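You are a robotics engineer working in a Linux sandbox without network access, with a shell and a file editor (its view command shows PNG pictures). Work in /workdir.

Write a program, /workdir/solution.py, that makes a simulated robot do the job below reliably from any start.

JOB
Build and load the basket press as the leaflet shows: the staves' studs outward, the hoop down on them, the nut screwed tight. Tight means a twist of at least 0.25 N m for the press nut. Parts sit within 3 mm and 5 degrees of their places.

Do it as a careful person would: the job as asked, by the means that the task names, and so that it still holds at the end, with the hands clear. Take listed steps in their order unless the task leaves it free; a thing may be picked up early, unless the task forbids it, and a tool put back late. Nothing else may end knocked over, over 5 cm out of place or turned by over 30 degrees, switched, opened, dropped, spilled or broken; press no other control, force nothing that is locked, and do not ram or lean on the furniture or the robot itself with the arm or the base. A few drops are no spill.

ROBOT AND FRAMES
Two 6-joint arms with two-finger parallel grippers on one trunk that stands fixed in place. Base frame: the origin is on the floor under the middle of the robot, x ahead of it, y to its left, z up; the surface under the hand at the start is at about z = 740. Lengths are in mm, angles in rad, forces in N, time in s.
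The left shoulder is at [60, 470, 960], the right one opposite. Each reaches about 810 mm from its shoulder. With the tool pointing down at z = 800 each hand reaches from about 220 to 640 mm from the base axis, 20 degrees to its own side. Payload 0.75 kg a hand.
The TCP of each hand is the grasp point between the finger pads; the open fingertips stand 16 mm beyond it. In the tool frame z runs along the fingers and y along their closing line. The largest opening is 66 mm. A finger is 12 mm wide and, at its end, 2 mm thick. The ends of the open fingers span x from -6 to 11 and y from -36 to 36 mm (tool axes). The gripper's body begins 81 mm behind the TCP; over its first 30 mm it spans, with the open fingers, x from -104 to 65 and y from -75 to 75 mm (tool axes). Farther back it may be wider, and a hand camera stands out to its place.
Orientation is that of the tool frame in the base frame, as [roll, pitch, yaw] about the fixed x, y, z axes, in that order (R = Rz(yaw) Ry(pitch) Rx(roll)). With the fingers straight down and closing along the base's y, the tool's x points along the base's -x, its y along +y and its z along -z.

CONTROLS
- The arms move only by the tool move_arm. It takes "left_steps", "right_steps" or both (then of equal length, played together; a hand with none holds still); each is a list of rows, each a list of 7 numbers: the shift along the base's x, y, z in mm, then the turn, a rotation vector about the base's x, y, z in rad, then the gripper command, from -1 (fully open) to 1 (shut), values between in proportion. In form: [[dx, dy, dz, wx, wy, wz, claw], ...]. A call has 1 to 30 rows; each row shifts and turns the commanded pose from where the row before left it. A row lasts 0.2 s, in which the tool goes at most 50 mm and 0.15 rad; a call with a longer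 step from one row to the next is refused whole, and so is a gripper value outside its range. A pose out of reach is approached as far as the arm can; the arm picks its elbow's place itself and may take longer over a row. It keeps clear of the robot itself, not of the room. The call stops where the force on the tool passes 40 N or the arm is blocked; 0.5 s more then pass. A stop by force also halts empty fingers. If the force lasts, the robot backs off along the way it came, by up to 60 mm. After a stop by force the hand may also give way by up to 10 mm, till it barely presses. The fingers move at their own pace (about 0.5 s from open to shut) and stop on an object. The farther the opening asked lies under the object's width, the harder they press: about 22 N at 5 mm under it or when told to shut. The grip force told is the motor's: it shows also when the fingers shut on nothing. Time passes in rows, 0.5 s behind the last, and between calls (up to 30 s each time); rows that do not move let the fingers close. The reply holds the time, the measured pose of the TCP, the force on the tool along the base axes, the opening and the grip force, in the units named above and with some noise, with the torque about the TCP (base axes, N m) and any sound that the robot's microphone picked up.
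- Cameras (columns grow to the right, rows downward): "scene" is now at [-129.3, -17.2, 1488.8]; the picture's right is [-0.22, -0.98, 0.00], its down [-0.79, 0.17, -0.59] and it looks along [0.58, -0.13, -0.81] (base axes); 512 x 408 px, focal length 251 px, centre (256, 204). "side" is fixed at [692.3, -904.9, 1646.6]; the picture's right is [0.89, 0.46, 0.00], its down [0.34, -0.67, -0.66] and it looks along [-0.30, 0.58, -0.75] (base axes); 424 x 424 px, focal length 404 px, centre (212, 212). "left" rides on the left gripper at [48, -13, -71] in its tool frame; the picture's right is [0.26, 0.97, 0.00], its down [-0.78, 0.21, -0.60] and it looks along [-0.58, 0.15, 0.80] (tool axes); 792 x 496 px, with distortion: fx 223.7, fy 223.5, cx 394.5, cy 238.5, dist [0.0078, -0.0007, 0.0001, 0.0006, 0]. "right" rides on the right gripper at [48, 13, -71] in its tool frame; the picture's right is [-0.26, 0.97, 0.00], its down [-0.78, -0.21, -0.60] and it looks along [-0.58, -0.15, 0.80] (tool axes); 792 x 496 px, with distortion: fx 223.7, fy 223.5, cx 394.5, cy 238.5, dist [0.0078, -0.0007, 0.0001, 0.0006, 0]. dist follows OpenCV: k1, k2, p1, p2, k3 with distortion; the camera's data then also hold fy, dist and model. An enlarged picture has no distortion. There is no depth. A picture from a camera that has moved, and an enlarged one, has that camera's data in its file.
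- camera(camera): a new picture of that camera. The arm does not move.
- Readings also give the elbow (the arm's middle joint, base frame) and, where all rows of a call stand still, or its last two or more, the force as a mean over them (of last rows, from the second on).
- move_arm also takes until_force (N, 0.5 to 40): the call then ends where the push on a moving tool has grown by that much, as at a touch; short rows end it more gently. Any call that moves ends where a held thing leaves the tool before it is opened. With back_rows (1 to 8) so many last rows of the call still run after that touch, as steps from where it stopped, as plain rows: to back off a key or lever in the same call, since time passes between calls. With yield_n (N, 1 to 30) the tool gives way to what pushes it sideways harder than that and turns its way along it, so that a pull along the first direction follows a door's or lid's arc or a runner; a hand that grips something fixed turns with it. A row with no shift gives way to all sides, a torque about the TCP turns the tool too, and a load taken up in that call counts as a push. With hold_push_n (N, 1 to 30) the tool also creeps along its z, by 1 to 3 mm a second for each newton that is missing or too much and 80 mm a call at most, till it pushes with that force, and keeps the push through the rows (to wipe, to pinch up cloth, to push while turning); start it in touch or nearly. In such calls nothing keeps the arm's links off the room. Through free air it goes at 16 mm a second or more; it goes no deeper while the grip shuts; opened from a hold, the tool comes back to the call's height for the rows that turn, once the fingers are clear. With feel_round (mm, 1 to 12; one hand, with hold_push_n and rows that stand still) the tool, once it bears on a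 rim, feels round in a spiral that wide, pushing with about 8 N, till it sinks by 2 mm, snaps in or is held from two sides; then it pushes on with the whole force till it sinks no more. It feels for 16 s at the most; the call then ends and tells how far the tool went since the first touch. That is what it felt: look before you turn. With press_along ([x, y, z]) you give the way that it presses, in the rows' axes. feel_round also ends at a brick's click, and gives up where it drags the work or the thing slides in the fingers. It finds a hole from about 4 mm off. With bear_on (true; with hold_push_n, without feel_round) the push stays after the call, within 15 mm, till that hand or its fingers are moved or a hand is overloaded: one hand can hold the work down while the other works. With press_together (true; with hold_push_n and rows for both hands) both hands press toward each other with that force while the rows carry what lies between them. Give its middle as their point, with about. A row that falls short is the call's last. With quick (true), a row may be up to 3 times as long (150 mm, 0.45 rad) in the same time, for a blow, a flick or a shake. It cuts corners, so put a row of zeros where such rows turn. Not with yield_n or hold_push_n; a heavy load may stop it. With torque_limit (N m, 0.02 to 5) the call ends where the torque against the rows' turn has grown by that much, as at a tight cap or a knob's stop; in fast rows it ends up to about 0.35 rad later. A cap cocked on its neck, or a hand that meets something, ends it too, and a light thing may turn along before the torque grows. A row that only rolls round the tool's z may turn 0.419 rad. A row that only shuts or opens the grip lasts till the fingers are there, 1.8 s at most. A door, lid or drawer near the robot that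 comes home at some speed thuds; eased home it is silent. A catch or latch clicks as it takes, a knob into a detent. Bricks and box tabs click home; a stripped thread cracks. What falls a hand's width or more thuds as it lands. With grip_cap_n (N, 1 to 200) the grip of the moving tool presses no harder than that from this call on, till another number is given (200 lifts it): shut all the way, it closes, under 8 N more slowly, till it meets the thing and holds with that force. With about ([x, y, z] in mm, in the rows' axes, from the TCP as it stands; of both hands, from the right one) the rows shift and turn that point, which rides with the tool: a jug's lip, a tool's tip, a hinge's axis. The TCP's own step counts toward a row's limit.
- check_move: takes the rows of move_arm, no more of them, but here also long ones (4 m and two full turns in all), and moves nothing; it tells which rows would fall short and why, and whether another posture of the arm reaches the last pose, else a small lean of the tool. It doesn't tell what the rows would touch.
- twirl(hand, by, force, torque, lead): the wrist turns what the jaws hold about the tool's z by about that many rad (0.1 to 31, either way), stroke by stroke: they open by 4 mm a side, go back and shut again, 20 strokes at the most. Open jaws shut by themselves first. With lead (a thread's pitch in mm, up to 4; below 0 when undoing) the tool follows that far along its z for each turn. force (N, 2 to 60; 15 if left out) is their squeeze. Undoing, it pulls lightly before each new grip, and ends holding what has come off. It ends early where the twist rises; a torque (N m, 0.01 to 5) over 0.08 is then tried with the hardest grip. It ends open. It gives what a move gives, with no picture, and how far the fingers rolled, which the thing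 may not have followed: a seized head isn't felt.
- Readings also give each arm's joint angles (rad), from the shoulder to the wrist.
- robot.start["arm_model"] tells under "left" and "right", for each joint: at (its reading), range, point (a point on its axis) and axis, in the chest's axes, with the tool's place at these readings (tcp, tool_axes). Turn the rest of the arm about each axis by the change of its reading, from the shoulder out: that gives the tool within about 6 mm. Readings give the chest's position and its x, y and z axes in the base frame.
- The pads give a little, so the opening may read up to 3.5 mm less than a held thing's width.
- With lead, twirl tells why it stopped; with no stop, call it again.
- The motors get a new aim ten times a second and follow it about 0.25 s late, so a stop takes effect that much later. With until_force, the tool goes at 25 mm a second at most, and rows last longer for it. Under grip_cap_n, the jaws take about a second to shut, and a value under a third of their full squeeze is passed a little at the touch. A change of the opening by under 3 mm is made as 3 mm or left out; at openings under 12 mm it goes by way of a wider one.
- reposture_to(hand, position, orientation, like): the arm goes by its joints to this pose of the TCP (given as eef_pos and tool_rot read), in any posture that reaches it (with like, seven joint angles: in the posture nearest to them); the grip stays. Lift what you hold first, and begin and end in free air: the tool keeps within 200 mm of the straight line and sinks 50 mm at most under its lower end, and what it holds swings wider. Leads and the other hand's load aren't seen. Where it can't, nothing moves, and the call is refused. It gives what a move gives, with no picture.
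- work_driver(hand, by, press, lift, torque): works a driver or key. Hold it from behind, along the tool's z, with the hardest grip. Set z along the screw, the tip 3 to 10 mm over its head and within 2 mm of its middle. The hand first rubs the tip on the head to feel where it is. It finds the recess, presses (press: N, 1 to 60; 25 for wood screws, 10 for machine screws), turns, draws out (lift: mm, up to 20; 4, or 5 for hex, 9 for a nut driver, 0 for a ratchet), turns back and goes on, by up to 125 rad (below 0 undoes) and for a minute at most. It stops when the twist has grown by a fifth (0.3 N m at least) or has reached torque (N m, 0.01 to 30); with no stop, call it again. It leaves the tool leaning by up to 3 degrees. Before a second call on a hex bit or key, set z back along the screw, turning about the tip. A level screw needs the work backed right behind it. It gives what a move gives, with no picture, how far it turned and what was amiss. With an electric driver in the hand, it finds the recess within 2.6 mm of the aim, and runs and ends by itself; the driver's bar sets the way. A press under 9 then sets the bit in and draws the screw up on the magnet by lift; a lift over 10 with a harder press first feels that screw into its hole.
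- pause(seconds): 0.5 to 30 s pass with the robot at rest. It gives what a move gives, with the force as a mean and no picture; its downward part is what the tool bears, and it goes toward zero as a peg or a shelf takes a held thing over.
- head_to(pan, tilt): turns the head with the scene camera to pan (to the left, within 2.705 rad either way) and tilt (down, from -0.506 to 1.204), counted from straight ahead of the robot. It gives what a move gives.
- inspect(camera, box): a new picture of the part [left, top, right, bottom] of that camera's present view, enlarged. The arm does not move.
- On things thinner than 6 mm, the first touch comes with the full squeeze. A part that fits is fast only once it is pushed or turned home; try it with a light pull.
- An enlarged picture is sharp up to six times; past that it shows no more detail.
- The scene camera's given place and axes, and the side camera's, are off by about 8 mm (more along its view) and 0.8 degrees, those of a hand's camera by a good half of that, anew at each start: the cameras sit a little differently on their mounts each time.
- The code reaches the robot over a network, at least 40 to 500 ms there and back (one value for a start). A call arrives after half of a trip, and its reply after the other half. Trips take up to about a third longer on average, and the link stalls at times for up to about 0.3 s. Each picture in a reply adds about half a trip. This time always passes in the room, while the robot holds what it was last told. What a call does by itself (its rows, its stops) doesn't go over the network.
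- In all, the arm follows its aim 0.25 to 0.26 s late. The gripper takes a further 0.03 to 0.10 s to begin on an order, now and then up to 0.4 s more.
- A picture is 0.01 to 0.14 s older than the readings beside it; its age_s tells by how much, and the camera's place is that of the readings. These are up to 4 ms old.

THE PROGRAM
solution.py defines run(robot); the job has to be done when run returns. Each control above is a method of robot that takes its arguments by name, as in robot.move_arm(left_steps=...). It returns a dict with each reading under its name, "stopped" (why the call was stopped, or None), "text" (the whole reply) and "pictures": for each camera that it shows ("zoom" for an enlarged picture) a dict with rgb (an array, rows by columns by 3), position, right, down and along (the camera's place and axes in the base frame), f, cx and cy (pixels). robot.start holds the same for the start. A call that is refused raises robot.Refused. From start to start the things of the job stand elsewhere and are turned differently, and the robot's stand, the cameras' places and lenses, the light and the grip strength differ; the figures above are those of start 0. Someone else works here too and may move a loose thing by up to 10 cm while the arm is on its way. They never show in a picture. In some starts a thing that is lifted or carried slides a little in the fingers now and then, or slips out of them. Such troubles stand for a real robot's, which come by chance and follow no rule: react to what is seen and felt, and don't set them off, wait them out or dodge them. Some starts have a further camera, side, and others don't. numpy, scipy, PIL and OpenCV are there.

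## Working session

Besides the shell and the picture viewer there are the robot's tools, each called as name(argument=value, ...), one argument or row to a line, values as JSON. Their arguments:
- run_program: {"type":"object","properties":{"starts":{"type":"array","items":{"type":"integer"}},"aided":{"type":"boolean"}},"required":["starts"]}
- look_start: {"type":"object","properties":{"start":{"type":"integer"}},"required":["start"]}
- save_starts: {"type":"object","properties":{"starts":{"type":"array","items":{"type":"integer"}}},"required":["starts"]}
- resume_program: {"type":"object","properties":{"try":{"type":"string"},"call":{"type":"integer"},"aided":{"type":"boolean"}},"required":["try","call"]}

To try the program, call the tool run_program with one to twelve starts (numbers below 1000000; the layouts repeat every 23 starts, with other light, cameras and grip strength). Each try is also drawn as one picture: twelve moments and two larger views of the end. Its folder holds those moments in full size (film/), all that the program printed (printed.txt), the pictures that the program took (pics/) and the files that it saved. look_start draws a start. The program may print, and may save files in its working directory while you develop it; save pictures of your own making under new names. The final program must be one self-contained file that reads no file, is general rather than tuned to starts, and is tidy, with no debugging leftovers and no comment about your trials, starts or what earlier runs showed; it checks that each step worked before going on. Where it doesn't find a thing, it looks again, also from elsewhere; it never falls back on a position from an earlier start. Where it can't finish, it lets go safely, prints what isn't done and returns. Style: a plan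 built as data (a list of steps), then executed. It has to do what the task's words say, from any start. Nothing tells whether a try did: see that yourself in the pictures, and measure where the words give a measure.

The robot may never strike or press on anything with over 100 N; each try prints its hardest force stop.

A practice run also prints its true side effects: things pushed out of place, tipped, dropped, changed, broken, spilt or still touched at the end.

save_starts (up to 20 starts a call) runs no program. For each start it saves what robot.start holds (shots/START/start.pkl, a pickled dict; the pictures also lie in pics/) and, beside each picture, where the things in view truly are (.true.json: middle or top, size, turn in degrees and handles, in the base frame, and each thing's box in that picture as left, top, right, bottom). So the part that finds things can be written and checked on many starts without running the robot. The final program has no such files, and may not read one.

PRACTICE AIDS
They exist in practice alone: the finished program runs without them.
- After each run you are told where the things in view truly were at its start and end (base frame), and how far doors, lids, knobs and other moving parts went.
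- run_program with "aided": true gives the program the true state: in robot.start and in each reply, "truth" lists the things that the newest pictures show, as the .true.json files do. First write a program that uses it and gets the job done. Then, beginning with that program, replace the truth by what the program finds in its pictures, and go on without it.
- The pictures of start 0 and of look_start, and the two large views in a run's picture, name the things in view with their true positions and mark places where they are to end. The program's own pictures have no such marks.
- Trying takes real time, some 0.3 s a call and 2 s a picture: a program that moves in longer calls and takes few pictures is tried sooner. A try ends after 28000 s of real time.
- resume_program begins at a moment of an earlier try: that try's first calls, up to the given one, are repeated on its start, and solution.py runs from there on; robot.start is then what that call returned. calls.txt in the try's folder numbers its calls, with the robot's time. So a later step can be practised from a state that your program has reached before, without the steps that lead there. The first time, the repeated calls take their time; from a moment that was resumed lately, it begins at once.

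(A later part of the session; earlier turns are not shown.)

```bash
cd /workdir; cat src/7_plan.py src/8_survey.py
```

```text
# ---------------------------------------------------------------- keeping clear, and choosing grasps

Load = namedtuple("Load", "thing grasp held origin")  # held: its pose in the tool frame; origin: the tool's, at first
Move = namedtuple("Move", "cost thing arm grasp swivel goal")
RELAY = 1.3                                        # the cost of setting a part down on its way
SWIVELS = np.array([0, -1, 1, -2, 2, -3, 3]) / 4.5  # how askew the fingers may close on a part
IN_HAND = np.array([2.5, 1, 2.5, 0.02, 0.05, 0.03])  # how a part may shift and turn between the pads
LET_GO = 4.5                                       # how far each finger opens to let go


def apart(shape, a, b):
    """How far the farthest corner of a shape moves from one pose to another."""
    return length(carry(a, shape.corners) - carry(b, shape.corners)).max()


def gaps(middles, radii, obstacles, most=40.0, floor=BENCH):
    """For rows of balls, the least gap to any obstacle (bulk, pose) and to the bench."""
    least = np.minimum(most, (middles[..., 2] - radii).min(1) - floor)
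    low, high = (middles - radii[:, None]).min(1), (middles + radii[:, None]).max(1)
    for bulk, where in obstacles:
        corners = carry(where, bulk.corners)
        rows = np.flatnonzero(((low < corners.max(0) + most) & (high > corners.min(0) - most)).all(1))
        if len(rows):
            local = carry(inv(where), middles[rows])
            boxed = np.maximum(bulk.low - local, local - bulk.high).max(2)
            row, ball = np.nonzero(boxed - radii < least[rows, None])
            np.minimum.at(least, rows[row], bulk.distance(local[row, ball]) - radii[ball])
    return least


def clearance(arm, q, opening, obstacles, load=None):
    """How far the hand, forearm and load keep from everything, for rows of readings."""
    middles, radii = arm.balls(q, opening)
    if load:
        points = load.thing.shape.points[::2]
        middles = np.concatenate([middles, carry(arm.tool(q) @ load.held, points)], 1)
        radii = np.r_[radii, np.zeros(len(points))]
    return gaps(middles, radii, obstacles)


def route(arm, goal, opening, obstacles):
    """Readings to pass through on the way to a goal, well above the bench and clear of everything; or None."""
    ends, probes = np.array([arm.q, goal]), [(0, 0, 110), (0, 0, 0), (0, 70, -90)]
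    tips = carry(arm.tool(ends), probes)
    room = np.minimum(clearance(arm, ends, opening, obstacles, arm.load), 25)

    @lru_cache(maxsize=None)
    def free(a, b, margin, widening):
        q = np.linspace(a, b, int(np.abs(np.subtract(b, a)).max() / 0.02) + 2)
        away = length(carry(arm.tool(q), probes)[:, None] - tips).max(2)
        need = np.minimum(margin, (room - 2 + widening * away).min(1))
        low = np.minimum(BENCH + 135, (tips[:, 1, 2] - 5 + 0.8 * np.maximum(away - 25, 0)).min(1))
        return (arm.tool(q)[:, 2, 3] > low).all() and all(
            (clearance(arm, q[k::3], opening, obstacles, arm.load) > need[k::3]).all() for k in range(min(3, len(q))))

    def detours(q, *care):
        """Straight ways out from one end, as lists of readings."""
        tool = arm.tool(q)
        inward = unit((arm.shoulder - tool)[:3, 3] * (1, 1, 0))
        steps = [inward * back + (0, 0, up) for up in (45, 90, 140, 200, 260) for back in (0, 30, 70, 120, 200)]
        steps += [carry(turn("z", k * PI / 2), 25 * inward) + (0, 0, 70) for k in (1, 2, 3)]
        found = arm.solve(pose(at=steps + [-tool[:3, 2] * back for back in (50, 100)]) @ tool)
        return [()] + [(tuple(p),) for p in found[within_reach(found) > -0.03] if free(tuple(q), tuple(p), *care)]

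    def effort(stops):
        return length(np.diff(stops, axis=0) * (1, 1.5, 1, 0.4, 0.4, 0.1)).sum() + 0.05 * len(stops)

    for care in ((25, 0.12), (16, 0.05), (10, 0), (4, 0), (0, 0)):
        for middle in ((), (tuple(arm.solve(arm.home)),)):
            ways = [(tuple(arm.q), *a, *middle, *b, tuple(goal))
                    for a, b in product(detours(arm.q, *care), detours(goal, *care))]
            for stops in sorted(ways, key=effort):
                if all(free(a, b, *care) for a, b in zip(stops, stops[1:])):
                    return np.array(stops[1:])
    return None


def backed(tool, mm=48):
    return tool @ shift(z=-mm)


def raised(arm, tool):
    """A tool pose as far over the given one as the arm reaches, up to a hand's width."""
    tools = shift(z=np.array([110, 90, 70, 50, 35, 25])) @ tool
    return tools[np.argmax(np.r_[within_reach(arm.solve(tools[:-1])) > -0.03, True])]


def strain(arm, tools):
    """A cost of tool poses from reach and lean alone; infinite if they cannot be used."""
    q, lifted, back = (arm.solve(t) for t in (tools, shift(z=25) @ tools, backed(tools)))
    spare = np.minimum(np.minimum(within_reach(q), within_reach(lifted)), within_reach(back))
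    lean = np.arccos(np.clip(-tools[..., 2, 2], -1, 1))
    cost = 0.6 * lean ** 2 + 4 * np.maximum(0.2 - spare, 0)
    return np.where((spare > 0) & (lean < 1.4) & (np.abs(back - q).max(-1) < 0.9), cost, np.inf)


def crowding(arm, tool, opening, obstacles, least):
    """A cost of how near the open hand comes to other things as it closes in on this pose."""
    middles, radii = arm.balls(arm.solve(backed(tool, np.array([0, 12, 28, 48]))), opening)
    if (middles[..., 2] - 1.25 * radii).min() < BENCH + min(0.5, 2 * least):
        return np.inf
    gap = gaps(middles, radii, obstacles, 12.0, floor=0).min()
    return 0.08 * (12 - gap) if gap > least else np.inf


@lru_cache(maxsize=None)
def awkwardness(arm, kind):
    """A cost for each grasp of a kind of part: its own, and how unsure the hand camera leaves the part's pose."""
    costs, shape, blank = [], SHAPES[kind], np.zeros((*arm.size[::-1] // 4, 3))
    for grasp in KINDS[kind].grasps:
        view = View(blank, arm.f / 4, arm.centre / 4, grasp.pose @ arm.lens(), fingers(grasp.pose, grasp.width, 3))
        pads = grasp.pose @ shift(*PAD)
        points, _, normals = sight(view, shape, SAME, most=9999)
        lever = levers(view, pads, points, normals) * IN_HAND
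        values, axes = np.linalg.eigh(lever.T @ lever + np.eye(6))
        doubts = [apart(shape, SAME, pads @ twist(step) @ inv(pads)) for step in (axes / np.sqrt(values)).T * IN_HAND]
        costs.append(grasp.cost + 0.5 * max(length(doubts) - 1.2, 0))
    return np.array(costs)


def swivelled(tool, angle):
    """A tool pose turned about the upright through its pads."""
    pads = pose(at=(tool @ shift(*PAD))[..., :3, 3])
    return pads @ turn("z", angle) @ inv(pads) @ tool


def spread_for(grasp, swivel):
    """The opening with which the fingers close in on a grasp."""
    return min(WIDEST, grasp.width / np.cos(swivel) + 16 * abs(np.tan(swivel)) + 2 * grasp.gap)


def taking(arm, thing, obstacles, bound):
    """For each grasp, the cost of taking a thing by it, and by how much the hand has to swivel the thing."""
    grasps = KINDS[thing.kind].grasps
    tools = swivelled(thing.where @ np.array([grasp.pose for grasp in grasps])[:, None], SWIVELS)
    costs = strain(arm, tools) + awkwardness(arm, thing.kind)[:, None] + 4 * np.sqrt(np.abs(SWIVELS))
    costs[[k for kind, k in arm.tried if kind == thing.kind]] += 1.5
    hemmed = thing.corners()[:, 2].min() > BENCH + 30
    costs[:, 1:] += np.inf if hemmed else 0
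    least, swivels = np.full(len(grasps), float(bound)), np.zeros(len(grasps))
    for k, j in np.ndindex(costs.shape):
        if costs[k, j] < least[k]:
            cost = costs[k, j] + crowding(arm, tools[k, j], spread_for(grasps[k], SWIVELS[j]), obstacles,
                                          -1 if hemmed else 2)
            if cost < least[k]:
                least[k], swivels[k] = cost, SWIVELS[j]
    return np.where(least < bound, least, np.inf), swivels


def putting(arm, kind, goals, costs, obstacles, before):
    """For each grasp, the cost of putting a part at the best of the goals, and that goal's number."""
    grasps = KINDS[kind].grasps
    least, chosen = np.full(len(grasps), np.inf), np.zeros(len(grasps), int)
    in_press = carry(goals[0], SHAPES[kind].middle)[2] > BENCH + RING
    for k in np.argsort(before):
        if before[k] + costs.min() < least.min() + 1.5:
            totals = strain(arm, goals @ grasps[k].pose) + costs + before[k]
            if in_press:
                entries = goals[:, None] @ pose(at=KINDS[kind].entries) @ grasps[k].pose
                totals += np.where(within_reach(arm.solve(entries)).max(1) > 0.02, grasps[k].seating, np.inf)
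            for j in np.argsort(totals)[:12]:
                if totals[j] < least[k]:
                    cost = totals[j] + crowding(arm, goals[j] @ grasps[k].pose, grasps[k].width + 2 * LET_GO, obstacles, 0)
                    if cost < least[k]:
                        least[k], chosen[k] = cost, j
    return least, chosen


def best_move(arm, thing, goals, costs, obstacles, bound):
    """The cheapest way under a bound for an arm to take a thing to one of the goals, or None."""
    before, swivels = taking(arm, thing, obstacles, bound - costs.min())
    totals, chosen = putting(arm, thing.kind, goals, costs, obstacles, before)
    k = np.argmin(totals)
    return Move(totals[k], thing, arm, k, swivels[k], goals[chosen[k]]) if totals[k] < bound else None


def resting_places(arm, kind, rest, goals, costs, obstacles, bench):
    """Free places on the bench for a part, with the cost of taking it from there to one of the goals."""
    shape, grasps = SHAPES[kind], KINDS[kind].grasps
    onward = putting(arm, kind, goals, costs, obstacles, awkwardness(arm, kind)
                     + np.array([0 if (rest @ grasp.pose)[2, 2] < -0.3 else np.inf for grasp in grasps]))[0]
    good = np.argsort(onward)[:8]
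    if np.isinf(onward.min()):
        return np.zeros((0, 4, 4)), np.zeros(0)
    spots = prism(np.mgrid[200:700:20, -600:400:20].reshape(2, -1).T, BENCH)
    spots = spots[(bench.distance(spots) < -12) & (gaps(spots[:, None], np.zeros(1), obstacles, 25.0, floor=0) > 20)]
    places = (pose(at=spots)[:, None] @ turn("z", np.arange(12) * PI / 6) @ rest).reshape(-1, 4, 4)
    totals = (strain(arm, places[:, None] @ np.array([grasps[k].pose for k in good])) + onward[good]).min(1)
    places, totals = places[np.isfinite(totals)], totals[np.isfinite(totals)]
    points = shape.points[::len(shape.points) // 40]
    room = gaps(carry(places, points), np.zeros(len(points)), obstacles, 50.0, floor=0)
    return places[room > 14], (totals + RELAY + 0.025 * (50 - room))[room > 14]


def viewpoints(arm, target, taken, count):
    """Readings, unlike each other and those taken before, at which the hand camera looks down at a target."""
    rng, chosen = np.random.default_rng(2), []
    spin, lean, roll, distance = rng.uniform((-PI, 0, -PI, 260), (PI, 0.8, PI, 430), (3000, 4)).T
    tools = turn("z", spin) @ turn("y", lean) @ turn("z", roll) @ DOWN
    lens = tools @ arm.lens()
    gaze = lens[:, :3, :3] @ unit(np.array([0, -0.62, 1]))
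    tools[:, :3, 3] = target - gaze * distance[:, None] - lens[:, :3, 3]
    q, hand = arm.solve(tools), carry(tools, np.vstack([PALM.corners, (0, 0, 16), (65, 0, -70)]))
    q = q[(within_reach(q) > 0.1) & (gaze[:, 2] < -0.6) & (hand[..., 1] * arm.side > -330).all(1)
          & ((hand[..., 2] > BENCH + SPINDLE + 50) & (hand[..., 0] > 130) & (hand[..., 0] < 600)).all(1)]
    while len(q) and len(chosen) < count:
        chosen.append(q[np.argmax(length((q[:, None] - [*taken, *chosen]) * (3, 2, 2, 1.5, 1.5, 0.6)).min(1))])
    return sorted(chosen, key=lambda stop: stop[5])


def stroke(arm, nut):
    """Tool poses that turn the nut on by up to half a turn, leaning outward no more than the reach needs."""
    hub, angles = pose(at=carry(nut, (0, 0, 16))), np.linspace(0, PI, 29)
    outward = turn("z", np.arctan2(*(hub - arm.shoulder)[1::-1, 3]))
    best = (0, [])
    for lean, flip in product(np.arange(5) * 0.07, (SAME, HALF_TURN)):
        tools = (hub @ outward @ turn("y", -lean) @ inv(hub @ outward) @ nut @ flip
                 @ turn("z", -angles) @ shift(z=-angles * PITCH / (2 * PI)) @ HUB_GRASP.pose)
        q = arm.solve(tools)
        good = np.minimum(within_reach(q), within_reach(arm.solve(backed(tools, 30)))) > 0.01
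        count = np.argmin(np.r_[good & (q[:, 5] >= q[0, 5]), False])
        best = max(best, (count - 30 * lean, tools[:count]), key=lambda option: option[0])
    if len(best[1]) < 8:
        raise Trouble("the nut cannot be turned from here")
    return best[1]


# ---------------------------------------------------------------- what stands where

STOCK = [kind for kind in KINDS for _ in KINDS[kind].seats]
UNSEEN = Bulk([cuboid(170, 900, -900, 600, BENCH, BENCH + SPINDLE)])  # where things may stand before they are found
SIGHTINGS = [("right", "press", 7), ("right", "rack", 3), ("left", "press", 4), ("left", "rack", 5)]
OUTLOOKS = [("right", 280, -480, 0, 0), ("right", 480, -360, 0.25, 0), ("right", 280, -160, 0, 0),
            ("right", 380, -140, 0, PI), ("right", 520, -200, 0.25, PI),
            ("left", 280, 250, 0, 0), ("left", 480, 160, 0.25, 0), ("left", 420, 180, 0, PI)]


def levelled(where, height):
    """A pose without its tilt, at a given height."""
    return shift(*where[:2, 3], height) @ turn("z", np.arctan2(where[1, 0], where[0, 0]))


class Survey(Rig):
    """The robot with its knowledge of the bench."""

    def __init__(self, robot):
        super().__init__(robot)
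        self.things, self.scenery, self.bench = [], [], None
        self.headings = cycle((0, PI / 2, -PI / 2, 0.5))

    @property
    def press(self):
        return self.calibration.marks["press"]

    def fixtures(self):
        return [(SHAPES[name], where) for name, where in self.calibration.marks.items()] + self.scenery

    def obstacles(self, *without):
        bodies = [thing.body() for thing in self.things if thing not in without] + self.fixtures()
        return [(shape.bulk, where) for shape, where in bodies] + [(DECK, SAME)] + [(UNSEEN, SAME)] * (not self.bench)

    def assembly(self, *without):
        """The press with the parts that are in it."""
        return [(SHAPES["press"], self.press)] + [thing.body() for thing in self.things
                                                  if thing.seat is not None and thing not in without]

    def screens(self, thing):
        """All that may hide a thing."""
        return [(*body, 0.5) for body in self.assembly(thing)] + [
            (*other.body(), 1.5) for other in self.things if other.seat is None and other is not thing]

    def travel(self, arm, tool, opening=None):
        """Take an arm to a pose through free air, with the other one out of its way."""
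        for mover in sorted(self.arms, key=lambda a: a is arm):
            goal = mover.solve(tool if mover is arm else mover.home)
            if np.abs(goal - mover.q).max() > (0.01 if mover is arm else 0.1):
                load = [mover.load.thing] if mover.load else []
                width = opening if mover is arm and opening else mover.width
                stops = route(mover, goal, width, self.obstacles(*load))
                if stops is None:
                    raise Trouble(f"the {mover.name} arm finds no free way")
                self.sweep(mover, stops, opening if mover is arm else None)

    def park(self):
        self.travel(self.right, self.right.home)

    def find_fixtures(self):
        """Find the press and the rack with the head camera, which is turned for a second and a third look."""
        self.park()
        for pan in (None, 0.15, -0.3):
            if pan:
                self.robot.head_to(pan=pan, tilt=0.9)
                self.scene.told = camera_pose(self.robot.camera(camera="scene")["pictures"]["scene"])
            evidence = Evidence([self.panorama()], [], -120)
            finds = [evidence.seek(name, [SAME], 6)[0] for name in ("press", "rack")]
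            if min(find.score for find in finds) > 0.3:
                self.calibration.marks = {find.kind: levelled(find.where, BENCH) for find in finds}
                return
        raise Trouble("the press and the rack are not both in sight")

    def sighting(self, camera, mark, spread):
        """Add a look at the press or the rack to the calibration; gives the view in that thing's frame, or None."""
        shape, where = SHAPES[mark], self.calibration.marks[mark]
        view = self.look(camera, carry(where, shape.corners), 1.6 * spread)
        fit = hunt(view, [(shape, where)], where, (spread,) * 3 + (spread / 300,) * 3)
        if fit.share < 0.4 or fit.count < 100:
            return None
        self.calibration.add(camera, camera.told, view, mark, fit)
        self.calibration.adjust()
        return View(view.rgb, view.f, view.centre, inv(fit.motion @ where) @ view.camera)

    def calibrate(self):
        """Learn where the cameras and hands truly are, from many sides of the press and the rack."""
        for mark in self.calibration.marks:
            self.sighting(self.scene, mark, 8)
        taken, views = {arm: [arm.q] for arm in self.arms}, {"press": [], "rack": []}
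        for name, mark, count in SIGHTINGS:
            arm = getattr(self, name)
            target = carry(self.calibration.marks[mark], SHAPES[mark].middle * 0.7)
            for q in viewpoints(arm, target, taken[arm], count):
                self.travel(arm, arm.tool(q))
                view = self.sighting(arm, mark, 18 if len(taken[arm]) < 4 else 8)
                if view:
                    taken[arm].append(q)
                    views[mark].append(view)
        if min(len(stops) for stops in taken.values()) < 6 or np.median(np.abs(self.calibration.residual)) > 1.5:
            raise Trouble("the cameras do not agree on where the press is")
        self.calibration.marks["press"] = self.press @ facing(views["press"], Thing("press", SAME), [])

    def overviews(self, heading):
        """Wide views from high over the bench with both hand cameras, turned by a heading."""
        views = []
        for name, x, y, lean, yaw in OUTLOOKS:
            arm = getattr(self, name)
            tool = shift(x, y, BENCH + 350) @ turn("y", -lean) @ turn("z", yaw + heading - 0.27 * arm.side) @ DOWN
            if within_reach(arm.solve(tool)) > 0:
                self.travel(arm, tool, 14)
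                views.append(self.mosaic(arm, np.zeros(2), 2, 2, 1))
        return views

    def take_stock(self):
        """Find all the parts that are not in the press; while some are missing, look from other sides."""
        seated = [thing for thing in self.things if thing.seat is not None]
        wanted = list(STOCK)
        for thing in seated:
            wanted.remove(thing.kind)
        self.park()
        views = [self.panorama()]
        if not self.scenery:
            leaflet = Evidence(views, self.fixtures(), self.press[1, 3]).leaflet()
            self.scenery = [(SHAPES["leaflet"], leaflet.where)] * int(leaflet.score > 0.3)
        known = self.fixtures() + [thing.body() for thing in seated]
        hints = [(kind, self.press @ seat) for kind in wanted[:1] for seat in KINDS[kind].seats]
        for _ in range(3):
            views = views[:1] + views[1:][-8:] + self.overviews(next(self.headings))
            loose, missing = inventory(views, known, wanted, self.press[1, 3], hints)
            if not missing:
                break
        self.things = seated + loose
        if not self.bench:
            corners = [carry(where, shape.corners) for shape, where in self.fixtures()[:2] + [t.body() for t in loose]]
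            self.bench = Bulk([prism(np.vstack(corners)[:, :2], BENCH - 100, BENCH + 100)])
```

```bash
cd /workdir; cat src/9_job.py; cat dev/tracing.py
```

```text
# ---------------------------------------------------------------- the job

SEATED = (2, 2, 1, 0.015, 0.015, 0.04)             # how a part that was let go may stand from its seat
BASKET = Bulk([lathe((78, FLOOR), (78, 168), sides=12)])


def rest_of(thing):
    """The way of lying on the bench that is nearest to a thing's pose."""
    return max(KINDS[thing.kind].rests, key=lambda rest: rest[2, :3] @ thing.where[2, :3])


def holds(arm):
    """Whether the fingers are still kept apart by their load."""
    return arm.load is not None and arm.width > 0.4 * arm.load.grasp.width


class Job(Survey):
    """The steps of building the press."""

    # ------------------------------------------------------------ choosing

    def seat_poses(self, kind, seat):
        return self.press @ KINDS[kind].seats[seat] @ KINDS[kind].twins

    def open_seats(self, kind):
        """The numbers of the empty seats, the one farthest from the right shoulder first."""
        taken = [thing.seat for thing in self.things if thing.kind == kind]
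        reach = length((self.press @ KINDS[kind].seats - self.right.shoulder)[:, :2, 3])
        return [k for k in np.argsort(-reach) if k not in taken]

    def choose(self, loose, seat, relays=(0, 1, 2)):
        """The best next move of one of some like parts toward a seat, and how many more it needs after that."""
        best, bound = (None, 0), np.inf
        goals = {thing: (self.seat_poses(thing.kind, seat), np.zeros(len(KINDS[thing.kind].twins))) for thing in loose}
        for more, thing in product(range(3), loose):
            obstacles, tired = self.obstacles(thing), 1.5 * thing.moves * more
            if bound < (RELAY + 0.5 + 3 * (more > 1)) * more + tired or not len(goals[thing][0]):
                continue
            if more:
                rest = SAME if more == 1 else rest_of(thing)
                found = [resting_places(arm, thing.kind, rest, *goals[thing], obstacles, self.bench) for arm in self.arms]
                goals[thing] = [np.concatenate(column) for column in zip(*found)]
            places, costs = goals[thing]
            for arm in self.arms if len(places) and more in relays else ():
                move = best_move(arm, thing, places, costs + tired, obstacles, bound)
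                if move:
                    best, bound = (move, more), move.cost
        return best

    def shut_off(self, thing):
        """Whether the finished basket would make a thing much harder to take than it is now."""
        now, later = (min(taking(arm, thing, obstacles, 20)[0].min() for arm in self.arms)
                      for obstacles in (self.obstacles(thing), self.obstacles(*self.things) + [(BASKET, self.press)]))
        return later > now + 2

    # ------------------------------------------------------------ looking

    def locate(self, arm, thing):
        """Find a loose thing anew with the hand camera; tells how well its model fits."""
        view, screens = self.look(arm, thing.corners(), 18), self.screens(thing)
        fit = hunt(view, [thing.body()], thing.frame(), (5, 5, 1.5, 0.01, 0.01, 0.06), screens)
        if fit.share > 0.4:
            thing.where = fit.motion @ thing.where
            thing.where = facing([view.reduced(2)], thing, screens, 15)
        return fit.share

    def in_hand(self, arm, margin=12):
        """Measure how the load sits in the fingers, where it may slide and swing; gives the view if it shows that."""
        thing, grasp, held, _ = arm.load
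        if not holds(arm):
            raise Trouble(f"the {thing.kind} has left the fingers")
        thing.where = arm.tool() @ held
        view, screens, pads = self.look(arm, thing.corners(), margin), self.screens(thing), arm.tool() @ shift(*PAD)
        between = inv(grasp.pose @ shift(*PAD))

        def fitted(picture, where, *effort):
            slip = inv(pads) @ where @ inv(between)
            flat = pads @ shift(slip[0, 3], 0, slip[2, 3]) @ turn("y", np.arctan2(slip[0, 2], slip[0, 0])) @ between
            fit = align([picture], [(thing.shape, flat)], pads, IN_HAND, screens, *effort, start=where @ inv(flat))
            return fit._replace(motion=fit.motion @ flat)

        def support(fit):
            return (fit.share - 0.25) * fit.count

        best = fitted(view, thing.where, (16, 8, 4))
        if best.share < 0.52:
            small = view.reduced(3)
            fits = [fitted(small, pads @ turn("y", swing) @ inv(pads) @ shift(z=-slide) @ thing.where, (8, 4), 16)
                    for swing, slide in product(np.arange(-8, 9) * 0.14, (0, 7, 14))]
            other = max((fitted(view, fit.motion, (8, 4)) for fit in sorted(fits, key=support)[-4:]), key=support)
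            best = other if other.share > 0.45 and support(other) > 1.25 * support(best) else best
        if best.share < 0.36 or support(best) < 16:
            return None
        thing.where, arm.load = best.motion, arm.load._replace(held=inv(arm.tool()) @ best.motion)
        return view

    def watch(self, arm, margin=12):
        """Like in_hand, where the load has to be seen."""
        view = self.in_hand(arm, margin)
        if not view:
            raise Trouble(f"the {arm.load.thing.kind} is not seen well in the fingers")
        return view

    def gauge(self, arm, seat):
        """Look at the load and the press together; gives the seat as it lies for this arm here."""
        return self.seen_seat(self.watch(arm, 22), arm.load.thing, seat)

    def seen_seat(self, view, thing, seat):
        """A seat as it lies in a view of the press, with a thing before it."""
        fit = align([view], self.assembly(), seat, (1.5, 1.5, 0.7, 0.004, 0.004, 0.004), [(*thing.body(), 1.5)])
        return fit.motion @ seat if fit.share > 0.3 else seat

    # ------------------------------------------------------------ handling

    def pick(self, move):
        """Take a thing up; tells False if it stands elsewhere than planned for."""
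        arm, thing, planned = move.arm, move.thing, move.thing.where
        grasp = KINDS[thing.kind].grasps[move.grasp]
        opening = spread_for(grasp, move.swivel)
        self.travel(arm, backed(swivelled(planned @ grasp.pose, move.swivel)), opening + 16)
        if self.locate(arm, thing) < 0.4:
            raise Trouble(f"a {thing.kind} is not where it was")
        if apart(thing.shape, planned, thing.where) > 8:
            return False
        tool = swivelled(thing.where @ grasp.pose, move.swivel)
        self.glide(arm, backed(tool, 26), opening=opening)
        self.settle(arm, backed(tool, 26), PAD, 1.5)
        self.settle(arm, tool, PAD, 1.2, 1.2, step=4)
        self.grip(arm, 0)
        arm.tried.add((thing.kind, move.grasp))
        arm.load = Load(thing, grasp, inv(grasp.pose), tool)
        self.glide(arm, shift(z=25) @ tool)
        self.in_hand(arm)
        return True

    def holding(self, arm, goal, *offset):
        """The tool's pose that holds the load at an offset from a goal, if the hand has room at that goal."""
        tool = goal @ inv(arm.load.held)
        if (within_reach(arm.solve(tool)) < -0.06
                or np.isinf(crowding(arm, tool, arm.width, self.obstacles(arm.load.thing), -1.5))):
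            raise Trouble(f"the {arm.load.thing.kind} has shifted too far in the fingers")
        return goal @ shift(*offset) @ inv(arm.load.held)

    def release(self, arm):
        thing, grasp, held, _ = arm.load
        thing.where, arm.load = arm.tool() @ held, None
        self.relax(arm)
        self.grip(arm, grasp.width + 2 * LET_GO)
        self.glide(arm, backed(arm.tool(), 22), step=4)
        self.glide(arm, backed(arm.tool(), 26), opening=grasp.width + 2 * grasp.gap + 16)

    def set_down(self, arm, goal):
        """Stand the load on the bench."""
        thing = arm.load.thing
        self.travel(arm, self.holding(arm, goal, 0, 0, 25))
        self.watch(arm)
        self.glide(arm, self.holding(arm, goal, 0, 0, 7), step=5)
        goal = shift(*(arm.tool() @ arm.load.held - goal)[:2, 3]) @ goal
        self.glide(arm, self.holding(arm, goal, 0, 0, -3), step=2, free=False)
        self.release(arm)
        thing.where = goal
        if self.locate(arm, thing) < 0.4:
            raise Trouble(f"the {thing.kind} does not stand where it was set down")

    def approach(self, arm, seat):
        """Bring the load to the first free entry of its seat."""
        thing, obstacles = arm.load.thing, self.obstacles(arm.load.thing)
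        for entry in KINDS[thing.kind].entries:
            q = arm.solve(self.holding(arm, seat, *entry))
            if within_reach(q) > -0.03 and clearance(arm, q[None], arm.width, obstacles, arm.load) > 4:
                stops = route(arm, q, arm.width, obstacles)
                if stops is not None:
                    return self.sweep(arm, stops)
        raise Trouble(f"the {thing.kind} cannot be brought to its place")

    def insert(self, arm, seat):
        """Lower the load into its seat; where it meets a rim or ends up aside, lift it and aim anew."""
        thing = arm.load.thing
        kind, sole = KINDS[thing.kind], thing.shape.corners[thing.shape.corners[:, 2] < 1]
        levels = [*np.arange(kind.gate - 7, 1, -10), -1.5]
        goal, hover = self.gauge(arm, seat), kind.gate + 5
        for _ in range(14):
            self.settle(arm, self.holding(arm, goal, 0, 0, hover), arm.load.held[:3, 3], kind.slack, step=5)
            for height in [height for height in levels if height < hover]:
                self.glide(arm, self.holding(arm, goal, 0, 0, height), step=3, free=False)
                goal = self.gauge(arm, seat)
                miss = inv(goal) @ thing.where
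                if miss[2, 3] > max(height + 5, 4.5) or carry(miss, sole)[:, 2].max() > max(height, 0) + 8:
                    hover = kind.gate + 5
                    break
            else:
                if length(miss[:2, 3]) < kind.play and abs(miss[1, 0]) < 0.06:
                    return
                hover = 5
            self.glide(arm, shift(z=hover + 3 - miss[2, 3]) @ arm.tool(), step=5, free=False)
            goal = self.gauge(arm, seat)
        raise Trouble(f"the {thing.kind} does not go into its place")

    def confirm(self, arm, thing, seat):
        """Look at a part that was let go in its seat; tells whether it sits there."""
        view = self.look(arm, thing.corners(), 22)
        goal = self.seen_seat(view, thing, seat)
        fit = align([view], [(thing.shape, goal)], goal @ shift(*thing.shape.middle), SEATED,
                    self.screens(thing), (16, 8, 4))
        if fit.share < 0.3:
            raise Trouble(f"the {thing.kind} is not seen in its place")
        miss = inv(goal) @ fit.motion @ goal
        sits = (length((carry(miss, thing.shape.middle) - thing.shape.middle)[:2]) < KINDS[thing.kind].leeway
                and miss[2, 3] < 3 and length(untwist(miss)[3:]) < 0.06)
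        thing.where = seat @ (levelled(miss, 0) if sits else miss)
        return sits

    def carry_out(self, move, seat=None):
        """Take a part to the bench, or to the seat with that number."""
        if self.pick(move):
            if seat is None:
                self.set_down(move.arm, move.goal)
            else:
                self.approach(move.arm, move.goal)
                self.insert(move.arm, move.goal)
                self.release(move.arm)
                move.thing.seat = seat if self.confirm(move.arm, move.thing, move.goal) else None
            move.thing.moves += 1
            move.arm.tried.clear()

    def fetch(self):
        """Bring within easy reach what stands far behind the press."""
        for thing in 2 * [thing for thing in self.things if thing.kind != "parcel"]:
            move, _ = self.choose([thing] if self.shut_off(thing) else [], 0, (1, 2))
            if move:
                self.carry_out(move)

    def fill(self, kind, left):
        """Seat parts of a kind till so many seats are left, by way of the bench where one grasp will not do."""
        for _ in range(10):
            seats = self.open_seats(kind)
            if len(seats) <= left:
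                return
            loose = [thing for thing in self.things if thing.kind == kind and thing.seat is None]
            astray = [thing for thing in loose if overlap(thing.body(), (thing.shape, self.seat_poses(kind, seats[0])[0]))]
            move, more = self.choose(astray or loose, seats[0])
            if not move:
                raise Trouble(f"no {kind} can be reached")
            self.carry_out(move, None if more else seats[0])
        raise Trouble(f"a {kind} does not get to its place")

    def tighten(self):
        """Screw the nut down by half turns till it bears on the blocks with the twist asked for."""
        arm, nut = self.right, next(thing for thing in self.things if thing.kind == "nut")
        opening, idle = HUB_GRASP.width + 2 * HUB_GRASP.gap, [0.1]
        for _ in range(40):
            self.travel(arm, backed(stroke(arm, nut.where)[0], 30), opening)
            if self.locate(arm, nut) < 0.3:
                raise Trouble("the nut is not on the spindle")
            local = inv(self.press) @ nut.where
            nut.where = self.press @ levelled(local, local[2, 3])
            tools = stroke(arm, nut.where)
            self.travel(arm, backed(tools[0], 30), opening)
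            self.settle(arm, tools[0], PAD, 1.5, 1.5, step=4)
            self.grip(arm, 0)
            if abs(arm.width - HUB_GRASP.width) > 4:
                raise Trouble("the fingers have missed the nut's hub")
            before, goal = arm.q[5], np.median(idle) + TIGHT
            aims = arm.solve(shift(z=-2.5) @ tools) - arm.lag.at(arm.q, 0)
            if self.play(arm, [*aims[1:], aims[-1]], torque_limit=0.3):
                for _ in range(25):
                    if arm.torque < goal and arm.aim[5] < JOINT_HIGH[5]:
                        self.play(arm, [arm.aim + (0, 0, 0, 0, 0, 0.015)] * 2)
            else:
                idle.append(min(arm.torque, 0.3))
            twist_felt, turned = arm.torque, arm.q[5] - before
            self.relax(arm)
            self.grip(arm, opening)
            self.glide(arm, backed(arm.tool(), 30), step=5)
            nut.where = nut.where @ turn("z", -turned) @ shift(z=-turned * PITCH / (2 * PI))
            if twist_felt >= goal:
                if local[2, 3] > NUT_HOME + 4:
                    raise Trouble("the nut has seized above the blocks")
                return
        raise Trouble("the nut does not draw tight")

    # ------------------------------------------------------------ after trouble

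    def let_go(self):
        """Put what a hand still holds back where it was taken; open the hand and draw it back."""
        for arm in self.arms:
            if holds(arm) and length((arm.tool() - arm.load.origin)[:2, 3]) > 12:
                self.glide(arm, raised(arm, arm.tool()), step=5, free=False)
                self.travel(arm, raised(arm, arm.load.origin))
            if holds(arm):
                self.lower(arm, arm.load.origin)
            if arm.load or arm.tool()[2, 3] < BENCH + SPINDLE + 30:
                arm.load = None
                self.relax(arm)
                self.grip(arm, max(arm.opening, arm.width + 2 * LET_GO))
                self.glide(arm, backed(arm.tool(), 35), step=5, free=False)

    def attempt(self, action, arguments):
        """Carry out a step; after trouble, free the hands, look anew and try again. Tells if it is done."""
        for tries in range(TRIES):
            try:
                if tries:
                    self.let_go()
                    if self.bench:
                        self.take_stock()
                getattr(self, action)(*arguments)
                return True
            except (Trouble, self.robot.Refused) as trouble:
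                print(f"Trouble: {trouble}")
        return False

    def withdraw(self):
        for action in (self.let_go, self.let_go, self.park):
            try:
                action()
            except (Trouble, self.robot.Refused) as trouble:
                print(f"Trouble: {trouble}")


def seating(words, kind):
    """A step for each seat of a kind of part."""
    return [(words, "fill", kind, left) for left in reversed(range(len(KINDS[kind].seats)))]


TRIES = 5
PLAN = [
    ("find the press", "find_fixtures"),
    ("calibrate the cameras and arms", "calibrate"),
    ("find the parts", "take_stock"),
    ("fetch the parts from behind the press", "fetch"),
    *seating("load the parcels", "parcel"),
    *seating("stand the staves in their slots, studs outward", "stave"),
    *seating("lower the hoop onto the studs", "hoop"),
    *seating("lay in the half boards", "board"),
    *seating("lay on the blocks", "block"),
    *seating("set the nut on the spindle", "nut"),
    ("screw the nut tight", "tighten"),
]


def run(robot, job=None):
    job = job or Job(robot)
    for number, (_, action, *arguments) in enumerate(PLAN):
        if not job.attempt(action, arguments):
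            print("Not done:", "; ".join(dict.fromkeys(step[0] for step in PLAN[number:])))
            break
    else:
        print("The press is built and the nut is tight.")
    job.withdraw()
"""Dev only: a Job that logs what it does."""
from harness import *
import traceback, copy
class Counting:
    def __init__(s,robot,n=0): s.robot=robot; s.n=n; s.start=robot.start; s.Refused=robot.Refused; s.time=robot.start['time_s']; s.last=None
    def __getattr__(s,name):
        f=getattr(s.robot,name)
        def call(**k):
            r=f(**k); s.n+=1; s.time=r.get('time_s',s.time)
            if name!='inspect': s.last=r
            if r.get('stopped'): say('   STOPPED',s.n,r['stopped'])
            for line in r['text'].split('\n'):
                if 'sound' in line.lower() or 'hear' in line.lower(): say('   SOUND',s.n,line[:200])
            return r
        return call
FITS=[]
def wrapfit(name):
    f=getattr(core,name)
    def g(views,bodies,frame,spread,*a,**k):
        top=not wrapfit.depth; wrapfit.depth+=1
        try: fit=f(views,bodies,frame,spread,*a,**k)
        finally: wrapfit.depth-=1
        if top and not wrapfit.quiet: FITS.append((views[0] if isinstance(views,list) else views,[(s,fit.motion@w) for s,w in bodies],fit,six(inv(frame)@fit.motion@frame),a[0] if a else ()))
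        return fit
    setattr(core,name,g)
wrapfit.depth=0; wrapfit.quiet=False
wrapfit('align'); wrapfit('hunt')
def flush(tag,n):
    if not FITS: return
    imgs={}; txt=[]
    for i,(v,b,fit,m,scr) in enumerate(FITS):
        imgs[id(v)]=overlay(v,b,scr,col=[(0,255,255),(255,255,0),(255,0,255)][i%3],img=imgs.get(id(v))); txt.append('%.2f/%d %s'%(fit.share,fit.count,m.round(1)))
    for k,im in enumerate(imgs.values()): cv2.imwrite('o%04d%s_%s.jpg'%(n,'abcdefghijklmnopqrstuvwxyz'[k%26] if k else '',tag),im,[cv2.IMWRITE_JPEG_QUALITY,88])
    say('  ',n,tag,' | '.join(txt[:4])); FITS.clear()
class Traced(Job):
    def __init__(s,robot):
        s.robot=Counting(robot); s.resumed=s.restore()
        if not s.resumed: super().__init__(s.robot)
    def dump(s):
        r=s.robot; d={k:v for k,v in s.__dict__.items() if k!='robot'}
        class P(pickle.Pickler):
            def persistent_id(self,o):
                for k,v in SHAPES.items():
                    if o is v: return k
                if isinstance(o,np.ndarray) and o.size>300000: return 'big'
        with open('state_%04d_%.1f.pkl'%(r.n,r.time),'wb') as f: P(f).dump(d)
    def restore(s):
        class U(pickle.Unpickler):
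            def persistent_load(self,k): return SHAPES.get(k)
        c=[]
        for f in glob.glob('/workdir/runs/*/state_*.pkl'):
            t=float(f[:-4].split('_')[-1])
            if abs(t-s.robot.time)<1.5 and s.robot.time>0:
                d=U(open(f,'rb')).load(); c.append((max(round(length(a.chain(a.q)[2][:3,3]-s.robot.start[a.name+'_eef_pos'])/3) for a in d['arms']),-os.path.getmtime(f),f,d))
        if not c: return False
        e,_,f,d=min(c,key=lambda c:c[:2]); say('restored',f,e); s.__dict__.update(d); s.robot.n=int(f.split('_')[-2]); return True
def hook(name,text=None):
    f=getattr(Job,name)
    def g(s,*a,**k):
        top=not hook.depth; hook.depth+=1
        try: r=f(s,*a,**k)
        finally:
            hook.depth-=1
            if top: flush(name,s.robot.n)
        if text: say('     ',text(s,r,*a))
        return r
    setattr(Traced,name,g)
hook.depth=0
hook('locate'); hook('in_hand'); hook('sighting'); hook('confirm',lambda s,r,arm,thing,seat:'sits %s %s'%(r,six(inv(seat)@thing.where).round(1))); hook('gauge',lambda s,r,arm,seat:'off %s held %s w %.1f F %s'%((s.offset(arm,r)*[1,1,1,57.3,57.3,57.3]).round(1),six(arm.load.grasp.pose@arm.load.held).round(1),arm.width,arm.force))
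def _choose(s,loose,seat,*a):
    if not loose: return None,0
    s.dump(); t0=time.time(); m,more=Job.choose(s,loose,seat,*a); kind=loose[0].kind
    if not m: return m,more
    g=KINDS[kind].grasps[m.grasp]
    say('==',s.robot.n,kind,seat,m.arm.name,'from',m.thing.where[:3,3].round(),'to',m.goal[:3,3].round(),'more',more,'cost %.1f'%m.cost,'w',g.width,'pad',(g.pose@shift(*PAD))[:3,3].round(),'lean %.0f'%np.degrees(np.arccos(-.9999*(m.goal@g.pose)[2,2])),'swivel %.2f'%m.swivel,'%.1fs'%(time.time()-t0))
    return m,more
Traced.choose=_choose
def _settle(s,arm,tool,*a,**k):
    n=s.robot.n; r=Job.settle(s,arm,tool,*a,**k)
    if not r: say('      settle',r,s.robot.n-n,six(inv(tool)@arm.tool()).round(1))
    return r
Traced.settle=_settle

_route=core.route
def route2(arm,goal,*a):
    t0=time.time(); r=_route(arm,goal,*a)
    if time.time()-t0>1.5 or r is None or len(r)>3: say('      route',None if r is None else len(r),'%.1fs'%(time.time()-t0))
    return r
core.route=route2

def start_no():
    return int(os.getcwd().split('start')[-1])
def pack(v): return dict(png=cv2.imencode('.png',v.rgb)[1],f=v.f,centre=v.centre,camera=v.camera,screens=v.screens)
def unpack(d): return View(cv2.imdecode(d['png'],1),d['f'],d['centre'],d['camera'],d['screens'])
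def names(bodies): return [(next(k for k,v in SHAPES.items() if v is s),w) for s,w in bodies]
_inv=core.inventory; NINV=[0]
def inv2(views,known,wanted,middle,hints=()):
    NINV[0]+=1; t0=time.time()
    pickle.dump(dict(views=[pack(v) for v in views],known=names(known),wanted=wanted),open('stock%d.pkl'%NINV[0],'wb'))
    wrapfit.quiet=True; things,missing=_inv(views,known,wanted,middle,hints); wrapfit.quiet=False
    cv2.imwrite('stock%d.jpg'%NINV[0],overlay(views[0],known+[t.body() for t in things]))
    T=truth_things(start_no()%23); o=[]
    for t in things:
        u=min(T,key=lambda u:length(u.frame()[:3,3]-t.frame()[:3,3])); e=six(inv(u.where)@t.where); sym=t.kind in('hoop','block','nut')
        if u.kind!=t.kind or length(e[:3])>12 or min(abs(e[5]),abs(abs(e[5])-180) if sym else 999)>5: o.append('%s%s~%s%s'%(t.kind,t.where[:3,3].round(),u.kind,e.round()))
    say('STOCK',NINV[0],len(views),'views missing',missing,'odd',*o,'%.0fs'%(time.time()-t0))
    return things,missing
core.inventory=inv2
def _find(s):
    wrapfit.quiet=True; pan=Job.panorama
    def p2(self):
        v=pan(self); pickle.dump(pack(v),open('pan.pkl','wb')); return v
    Traced.panorama=p2
    try: Job.find_fixtures(s)
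    finally: wrapfit.quiet=False; del Traced.panorama
    say('FIX',[(n,six(w)[[0,1,5]].round()) for n,w in names(s.fixtures())])
Traced.find_fixtures=_find
def _cal(s):
    try: Job.calibrate(s)
    finally: say('CAL',len(s.calibration.sightings),'median %.2f'%np.median(np.abs(s.calibration.residual)),'max',np.abs(s.calibration.residual).max(1).round(1),six(s.press)[[0,1,5]])
Traced.calibrate=_cal
def _attempt(s,action,arguments):
    if s.resumed and action in('find_fixtures','calibrate','take_stock') and (s.bench or action=='find_fixtures' or (action=='calibrate' and len(s.calibration.sightings)>10)): return True
    say('##',s.robot.n,action,*arguments,'t=%.0f'%s.robot.time); s.dump()
    return Job.attempt(s,action,arguments)
Traced.attempt=_attempt
def _print(*a):
    say('PRINT',*a)
    if sys.exc_info()[0]: say('    at',' < '.join(f.name for f in traceback.extract_tb(sys.exc_info()[2])[::-1] if 'core' in f.filename))
    print(*[str(x)[:90] for x in a])
core.print=_print
def _let_go(s):
    s.dump(); Job.let_go(s)
Traced.let_go=_let_go
def main(robot):
    t0=time.time(); job=Traced(robot)
    try: core.run(robot,job)
    except Exception: say(traceback.format_exc()); raise
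    say('END',job.robot.n,'calls t=%.0f real %.0f'%(job.robot.time,time.time()-t0))

def _grip(s,arm,opening,*a):
    Job.grip(s,arm,opening,*a)
    if opening==0: say('      grip',s.robot.n,'w',arm.width,'F',arm.force)
Traced.grip=_grip
Traced.offset=lambda s,arm,goal: untwist(inv(goal) @ arm.tool() @ arm.load.held)

def _play(s,arm,aims,*a,**k):
    r=Job.play(s,arm,aims,*a,**k)
    if sys._getframe(1).f_code.co_name=='tighten': say('      twist',s.robot.n,'q6 %.3f aim %.3f T %.2f'%(arm.q[5],arm.aim[5],arm.torque),'z %.1f'%arm.tool()[2,3],'F',arm.force)
    return r
Traced.play=_play
```

```bash
cd /workdir; for r in runs/027*; do echo $r; grep -n twist $r/log.txt | tail -14 | cut -c1-110; done; cat tools/brief.sh
```

```text
runs/027_start71
301:      twist 613 q6 2.820 aim 2.836 T 0.08 z 936.1 F [1.6 0.6 3.9]
304:      twist 623 q6 2.835 aim 2.843 T 0.06 z 936.2 F [-1.3 -0.9  4.9]
307:      twist 634 q6 2.807 aim 2.826 T 0.06 z 935.0 F [-0.5 -0.3  3. ]
310:      twist 644 q6 2.786 aim 2.806 T 0.13 z 934.6 F [-2.8 -1.3  0.8]
314:      twist 655 q6 0.860 aim 0.860 T -0.31 z 933.1 F [-0.7  0.4  3.5]
315:      twist 656 q6 0.859 aim 0.875 T -0.12 z 933.2 F [-1.9 -1.9 -0.5]
316:      twist 657 q6 0.859 aim 0.890 T -0.06 z 933.2 F [1.2 0.7 2.1]
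317:      twist 658 q6 0.858 aim 0.905 T 0.08 z 933.2 F [0.6 1.3 2.6]
318:      twist 659 q6 0.859 aim 0.920 T 0.18 z 933.2 F [0.3 0.2 1.5]
319:      twist 660 q6 0.861 aim 0.935 T 0.28 z 933.2 F [1.5 0.5 1.8]
320:      twist 661 q6 0.869 aim 0.950 T 0.35 z 933.2 F [ 0.6 -0.2  1.2]
321:      twist 662 q6 0.879 aim 0.965 T 0.46 z 933.2 F [ 1.1 -0.6  0.6]
322:      twist 663 q6 0.889 aim 0.980 T 0.47 z 933.2 F [ 0.7 -0.7  0.7]
323:      twist 664 q6 0.897 aim 0.995 T 0.54 z 933.2 F [ 0.2 -0.6 -0.3]
runs/027_start72
402:      twist 969 q6 2.776 aim 2.788 T 0.07 z 935.6 F [2.3 1.1 4.4]
405:      twist 980 q6 2.744 aim 2.759 T 0.07 z 934.2 F [-0.7  0.   3.5]
408:      twist 989 q6 2.718 aim 2.732 T 0.00 z 933.4 F [1.4 0.5 5. ]
412:      twist 1001 q6 0.805 aim 0.805 T -0.32 z 932.2 F [-0.1  0.9  1.5]
413:      twist 1002 q6 0.801 aim 0.820 T -0.19 z 932.2 F [1.5 1.1 2.6]
414:      twist 1003 q6 0.799 aim 0.835 T -0.05 z 932.1 F [2.1 1.1 4.8]
415:      twist 1004 q6 0.801 aim 0.850 T 0.03 z 932.1 F [-1.2 -0.3  1.1]
416:      twist 1005 q6 0.803 aim 0.865 T 0.12 z 932.1 F [1.4 0.  6.2]
417:      twist 1006 q6 0.805 aim 0.880 T 0.24 z 932.1 F [0.8 0.5 5.7]
418:      twist 1007 q6 0.813 aim 0.895 T 0.30 z 932.1 F [ 1.4 -0.1  5.8]
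419:      twist 1008 q6 0.819 aim 0.910 T 0.38 z 932.1 F [-0.6 -1.4  1.4]
420:      twist 1009 q6 0.827 aim 0.925 T 0.44 z 932.2 F [-2.3 -1.4 -0.4]
421:      twist 1010 q6 0.836 aim 0.940 T 0.50 z 932.2 F [-1.9 -1.8 -0.2]
422:      twist 1011 q6 0.850 aim 0.955 T 0.54 z 932.2 F [ 0.3 -1.1  0.2]
runs/027_start81
390:      twist 1069 q6 0.930 aim 0.967 T -0.07 z 933.7 F [-1.3 -1.3 -1.7]
391:      twist 1070 q6 0.933 aim 0.982 T 0.01 z 933.7 F [-2.4 -2.8 -3.7]
392:      twist 1071 q6 0.939 aim 0.997 T 0.05 z 933.6 F [5.6 5.  6.9]
393:      twist 1072 q6 0.939 aim 1.012 T 0.16 z 933.7 F [-2.3 -0.9 -1.3]
394:      twist 1073 q6 0.948 aim 1.027 T 0.24 z 933.7 F [-1.  -1.6  0. ]
395:      twist 1074 q6 0.959 aim 1.042 T 0.34 z 933.6 F [-0.8 -1.2 -1.4]
396:      twist 1075 q6 0.964 aim 1.057 T 0.34 z 933.6 F [1.1 1.8 1.6]
397:      twist 1076 q6 0.974 aim 1.072 T 0.38 z 933.6 F [6.  5.9 6.7]
398:      twist 1077 q6 0.993 aim 1.087 T 0.43 z 933.7 F [6.  5.1 6.8]
399:      twist 1078 q6 1.008 aim 1.102 T 0.46 z 933.7 F [-4.4 -4.8 -4.8]
400:      twist 1079 q6 1.019 aim 1.117 T 0.47 z 933.7 F [-3.8 -3.5 -3.6]
401:      twist 1080 q6 1.025 aim 1.132 T 0.49 z 933.7 F [-3.2 -4.6 -2.7]
402:      twist 1081 q6 1.040 aim 1.147 T 0.49 z 933.7 F [-3.7 -5.  -5. ]
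403:      twist 1082 q6 1.050 aim 1.162 T 0.57 z 933.7 F [-5.9 -7.4 -5.1]
runs/027_start83
413:      twist 973 q6 2.861 aim 2.871 T 0.10 z 936.1 F [2.5 2.6 3. ]
416:      twist 984 q6 2.866 aim 2.867 T 0.05 z 935.1 F [0.5 1.2 4. ]
419:      twist 994 q6 2.850 aim 2.854 T 0.04 z 934.6 F [1.6 2.1 3.4]
423:      twist 1004 q6 0.824 aim 0.824 T -0.38 z 934.3 F [-1.4 -1.1 -0.5]
424:      twist 1005 q6 0.822 aim 0.839 T -0.18 z 934.3 F [-0.8  0.2 -0.2]
425:      twist 1006 q6 0.820 aim 0.854 T -0.07 z 934.3 F [-0.9  0.  -0.5]
426:      twist 1007 q6 0.820 aim 0.869 T 0.03 z 934.3 F [ 0.  -0.8  0.4]
427:      twist 1008 q6 0.821 aim 0.884 T 0.14 z 934.3 F [-0.7 -0.1  0.2]
428:      twist 1009 q6 0.824 aim 0.899 T 0.26 z 934.4 F [1.3 1.4 2.5]
429:      twist 1010 q6 0.834 aim 0.914 T 0.36 z 934.4 F [2.5 0.3 1.8]
430:      twist 1011 q6 0.839 aim 0.929 T 0.42 z 934.4 F [-0.7 -1.2 -1.9]
431:      twist 1012 q6 0.848 aim 0.944 T 0.44 z 934.4 F [-0.4 -0.3  0. ]
432:      twist 1013 q6 0.857 aim 0.959 T 0.49 z 934.4 F [-1.  -2.1 -2.8]
433:      twist 1014 q6 0.873 aim 0.974 T 0.58 z 934.4 F [1.7 0.8 0.9]
#!/bin/bash
# brief.sh RUNDIR... : the notable lines of logs
for d in "$@"; do echo "--- $d"; grep -E "^STOCK|^PRINT|^    at|^END|STOPPED|SOUND|sits False|Error|route None" $d/log.txt | grep -vE "missing \[\] odd [0-9]+s" | cut -c1-${W:-190}; done
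```

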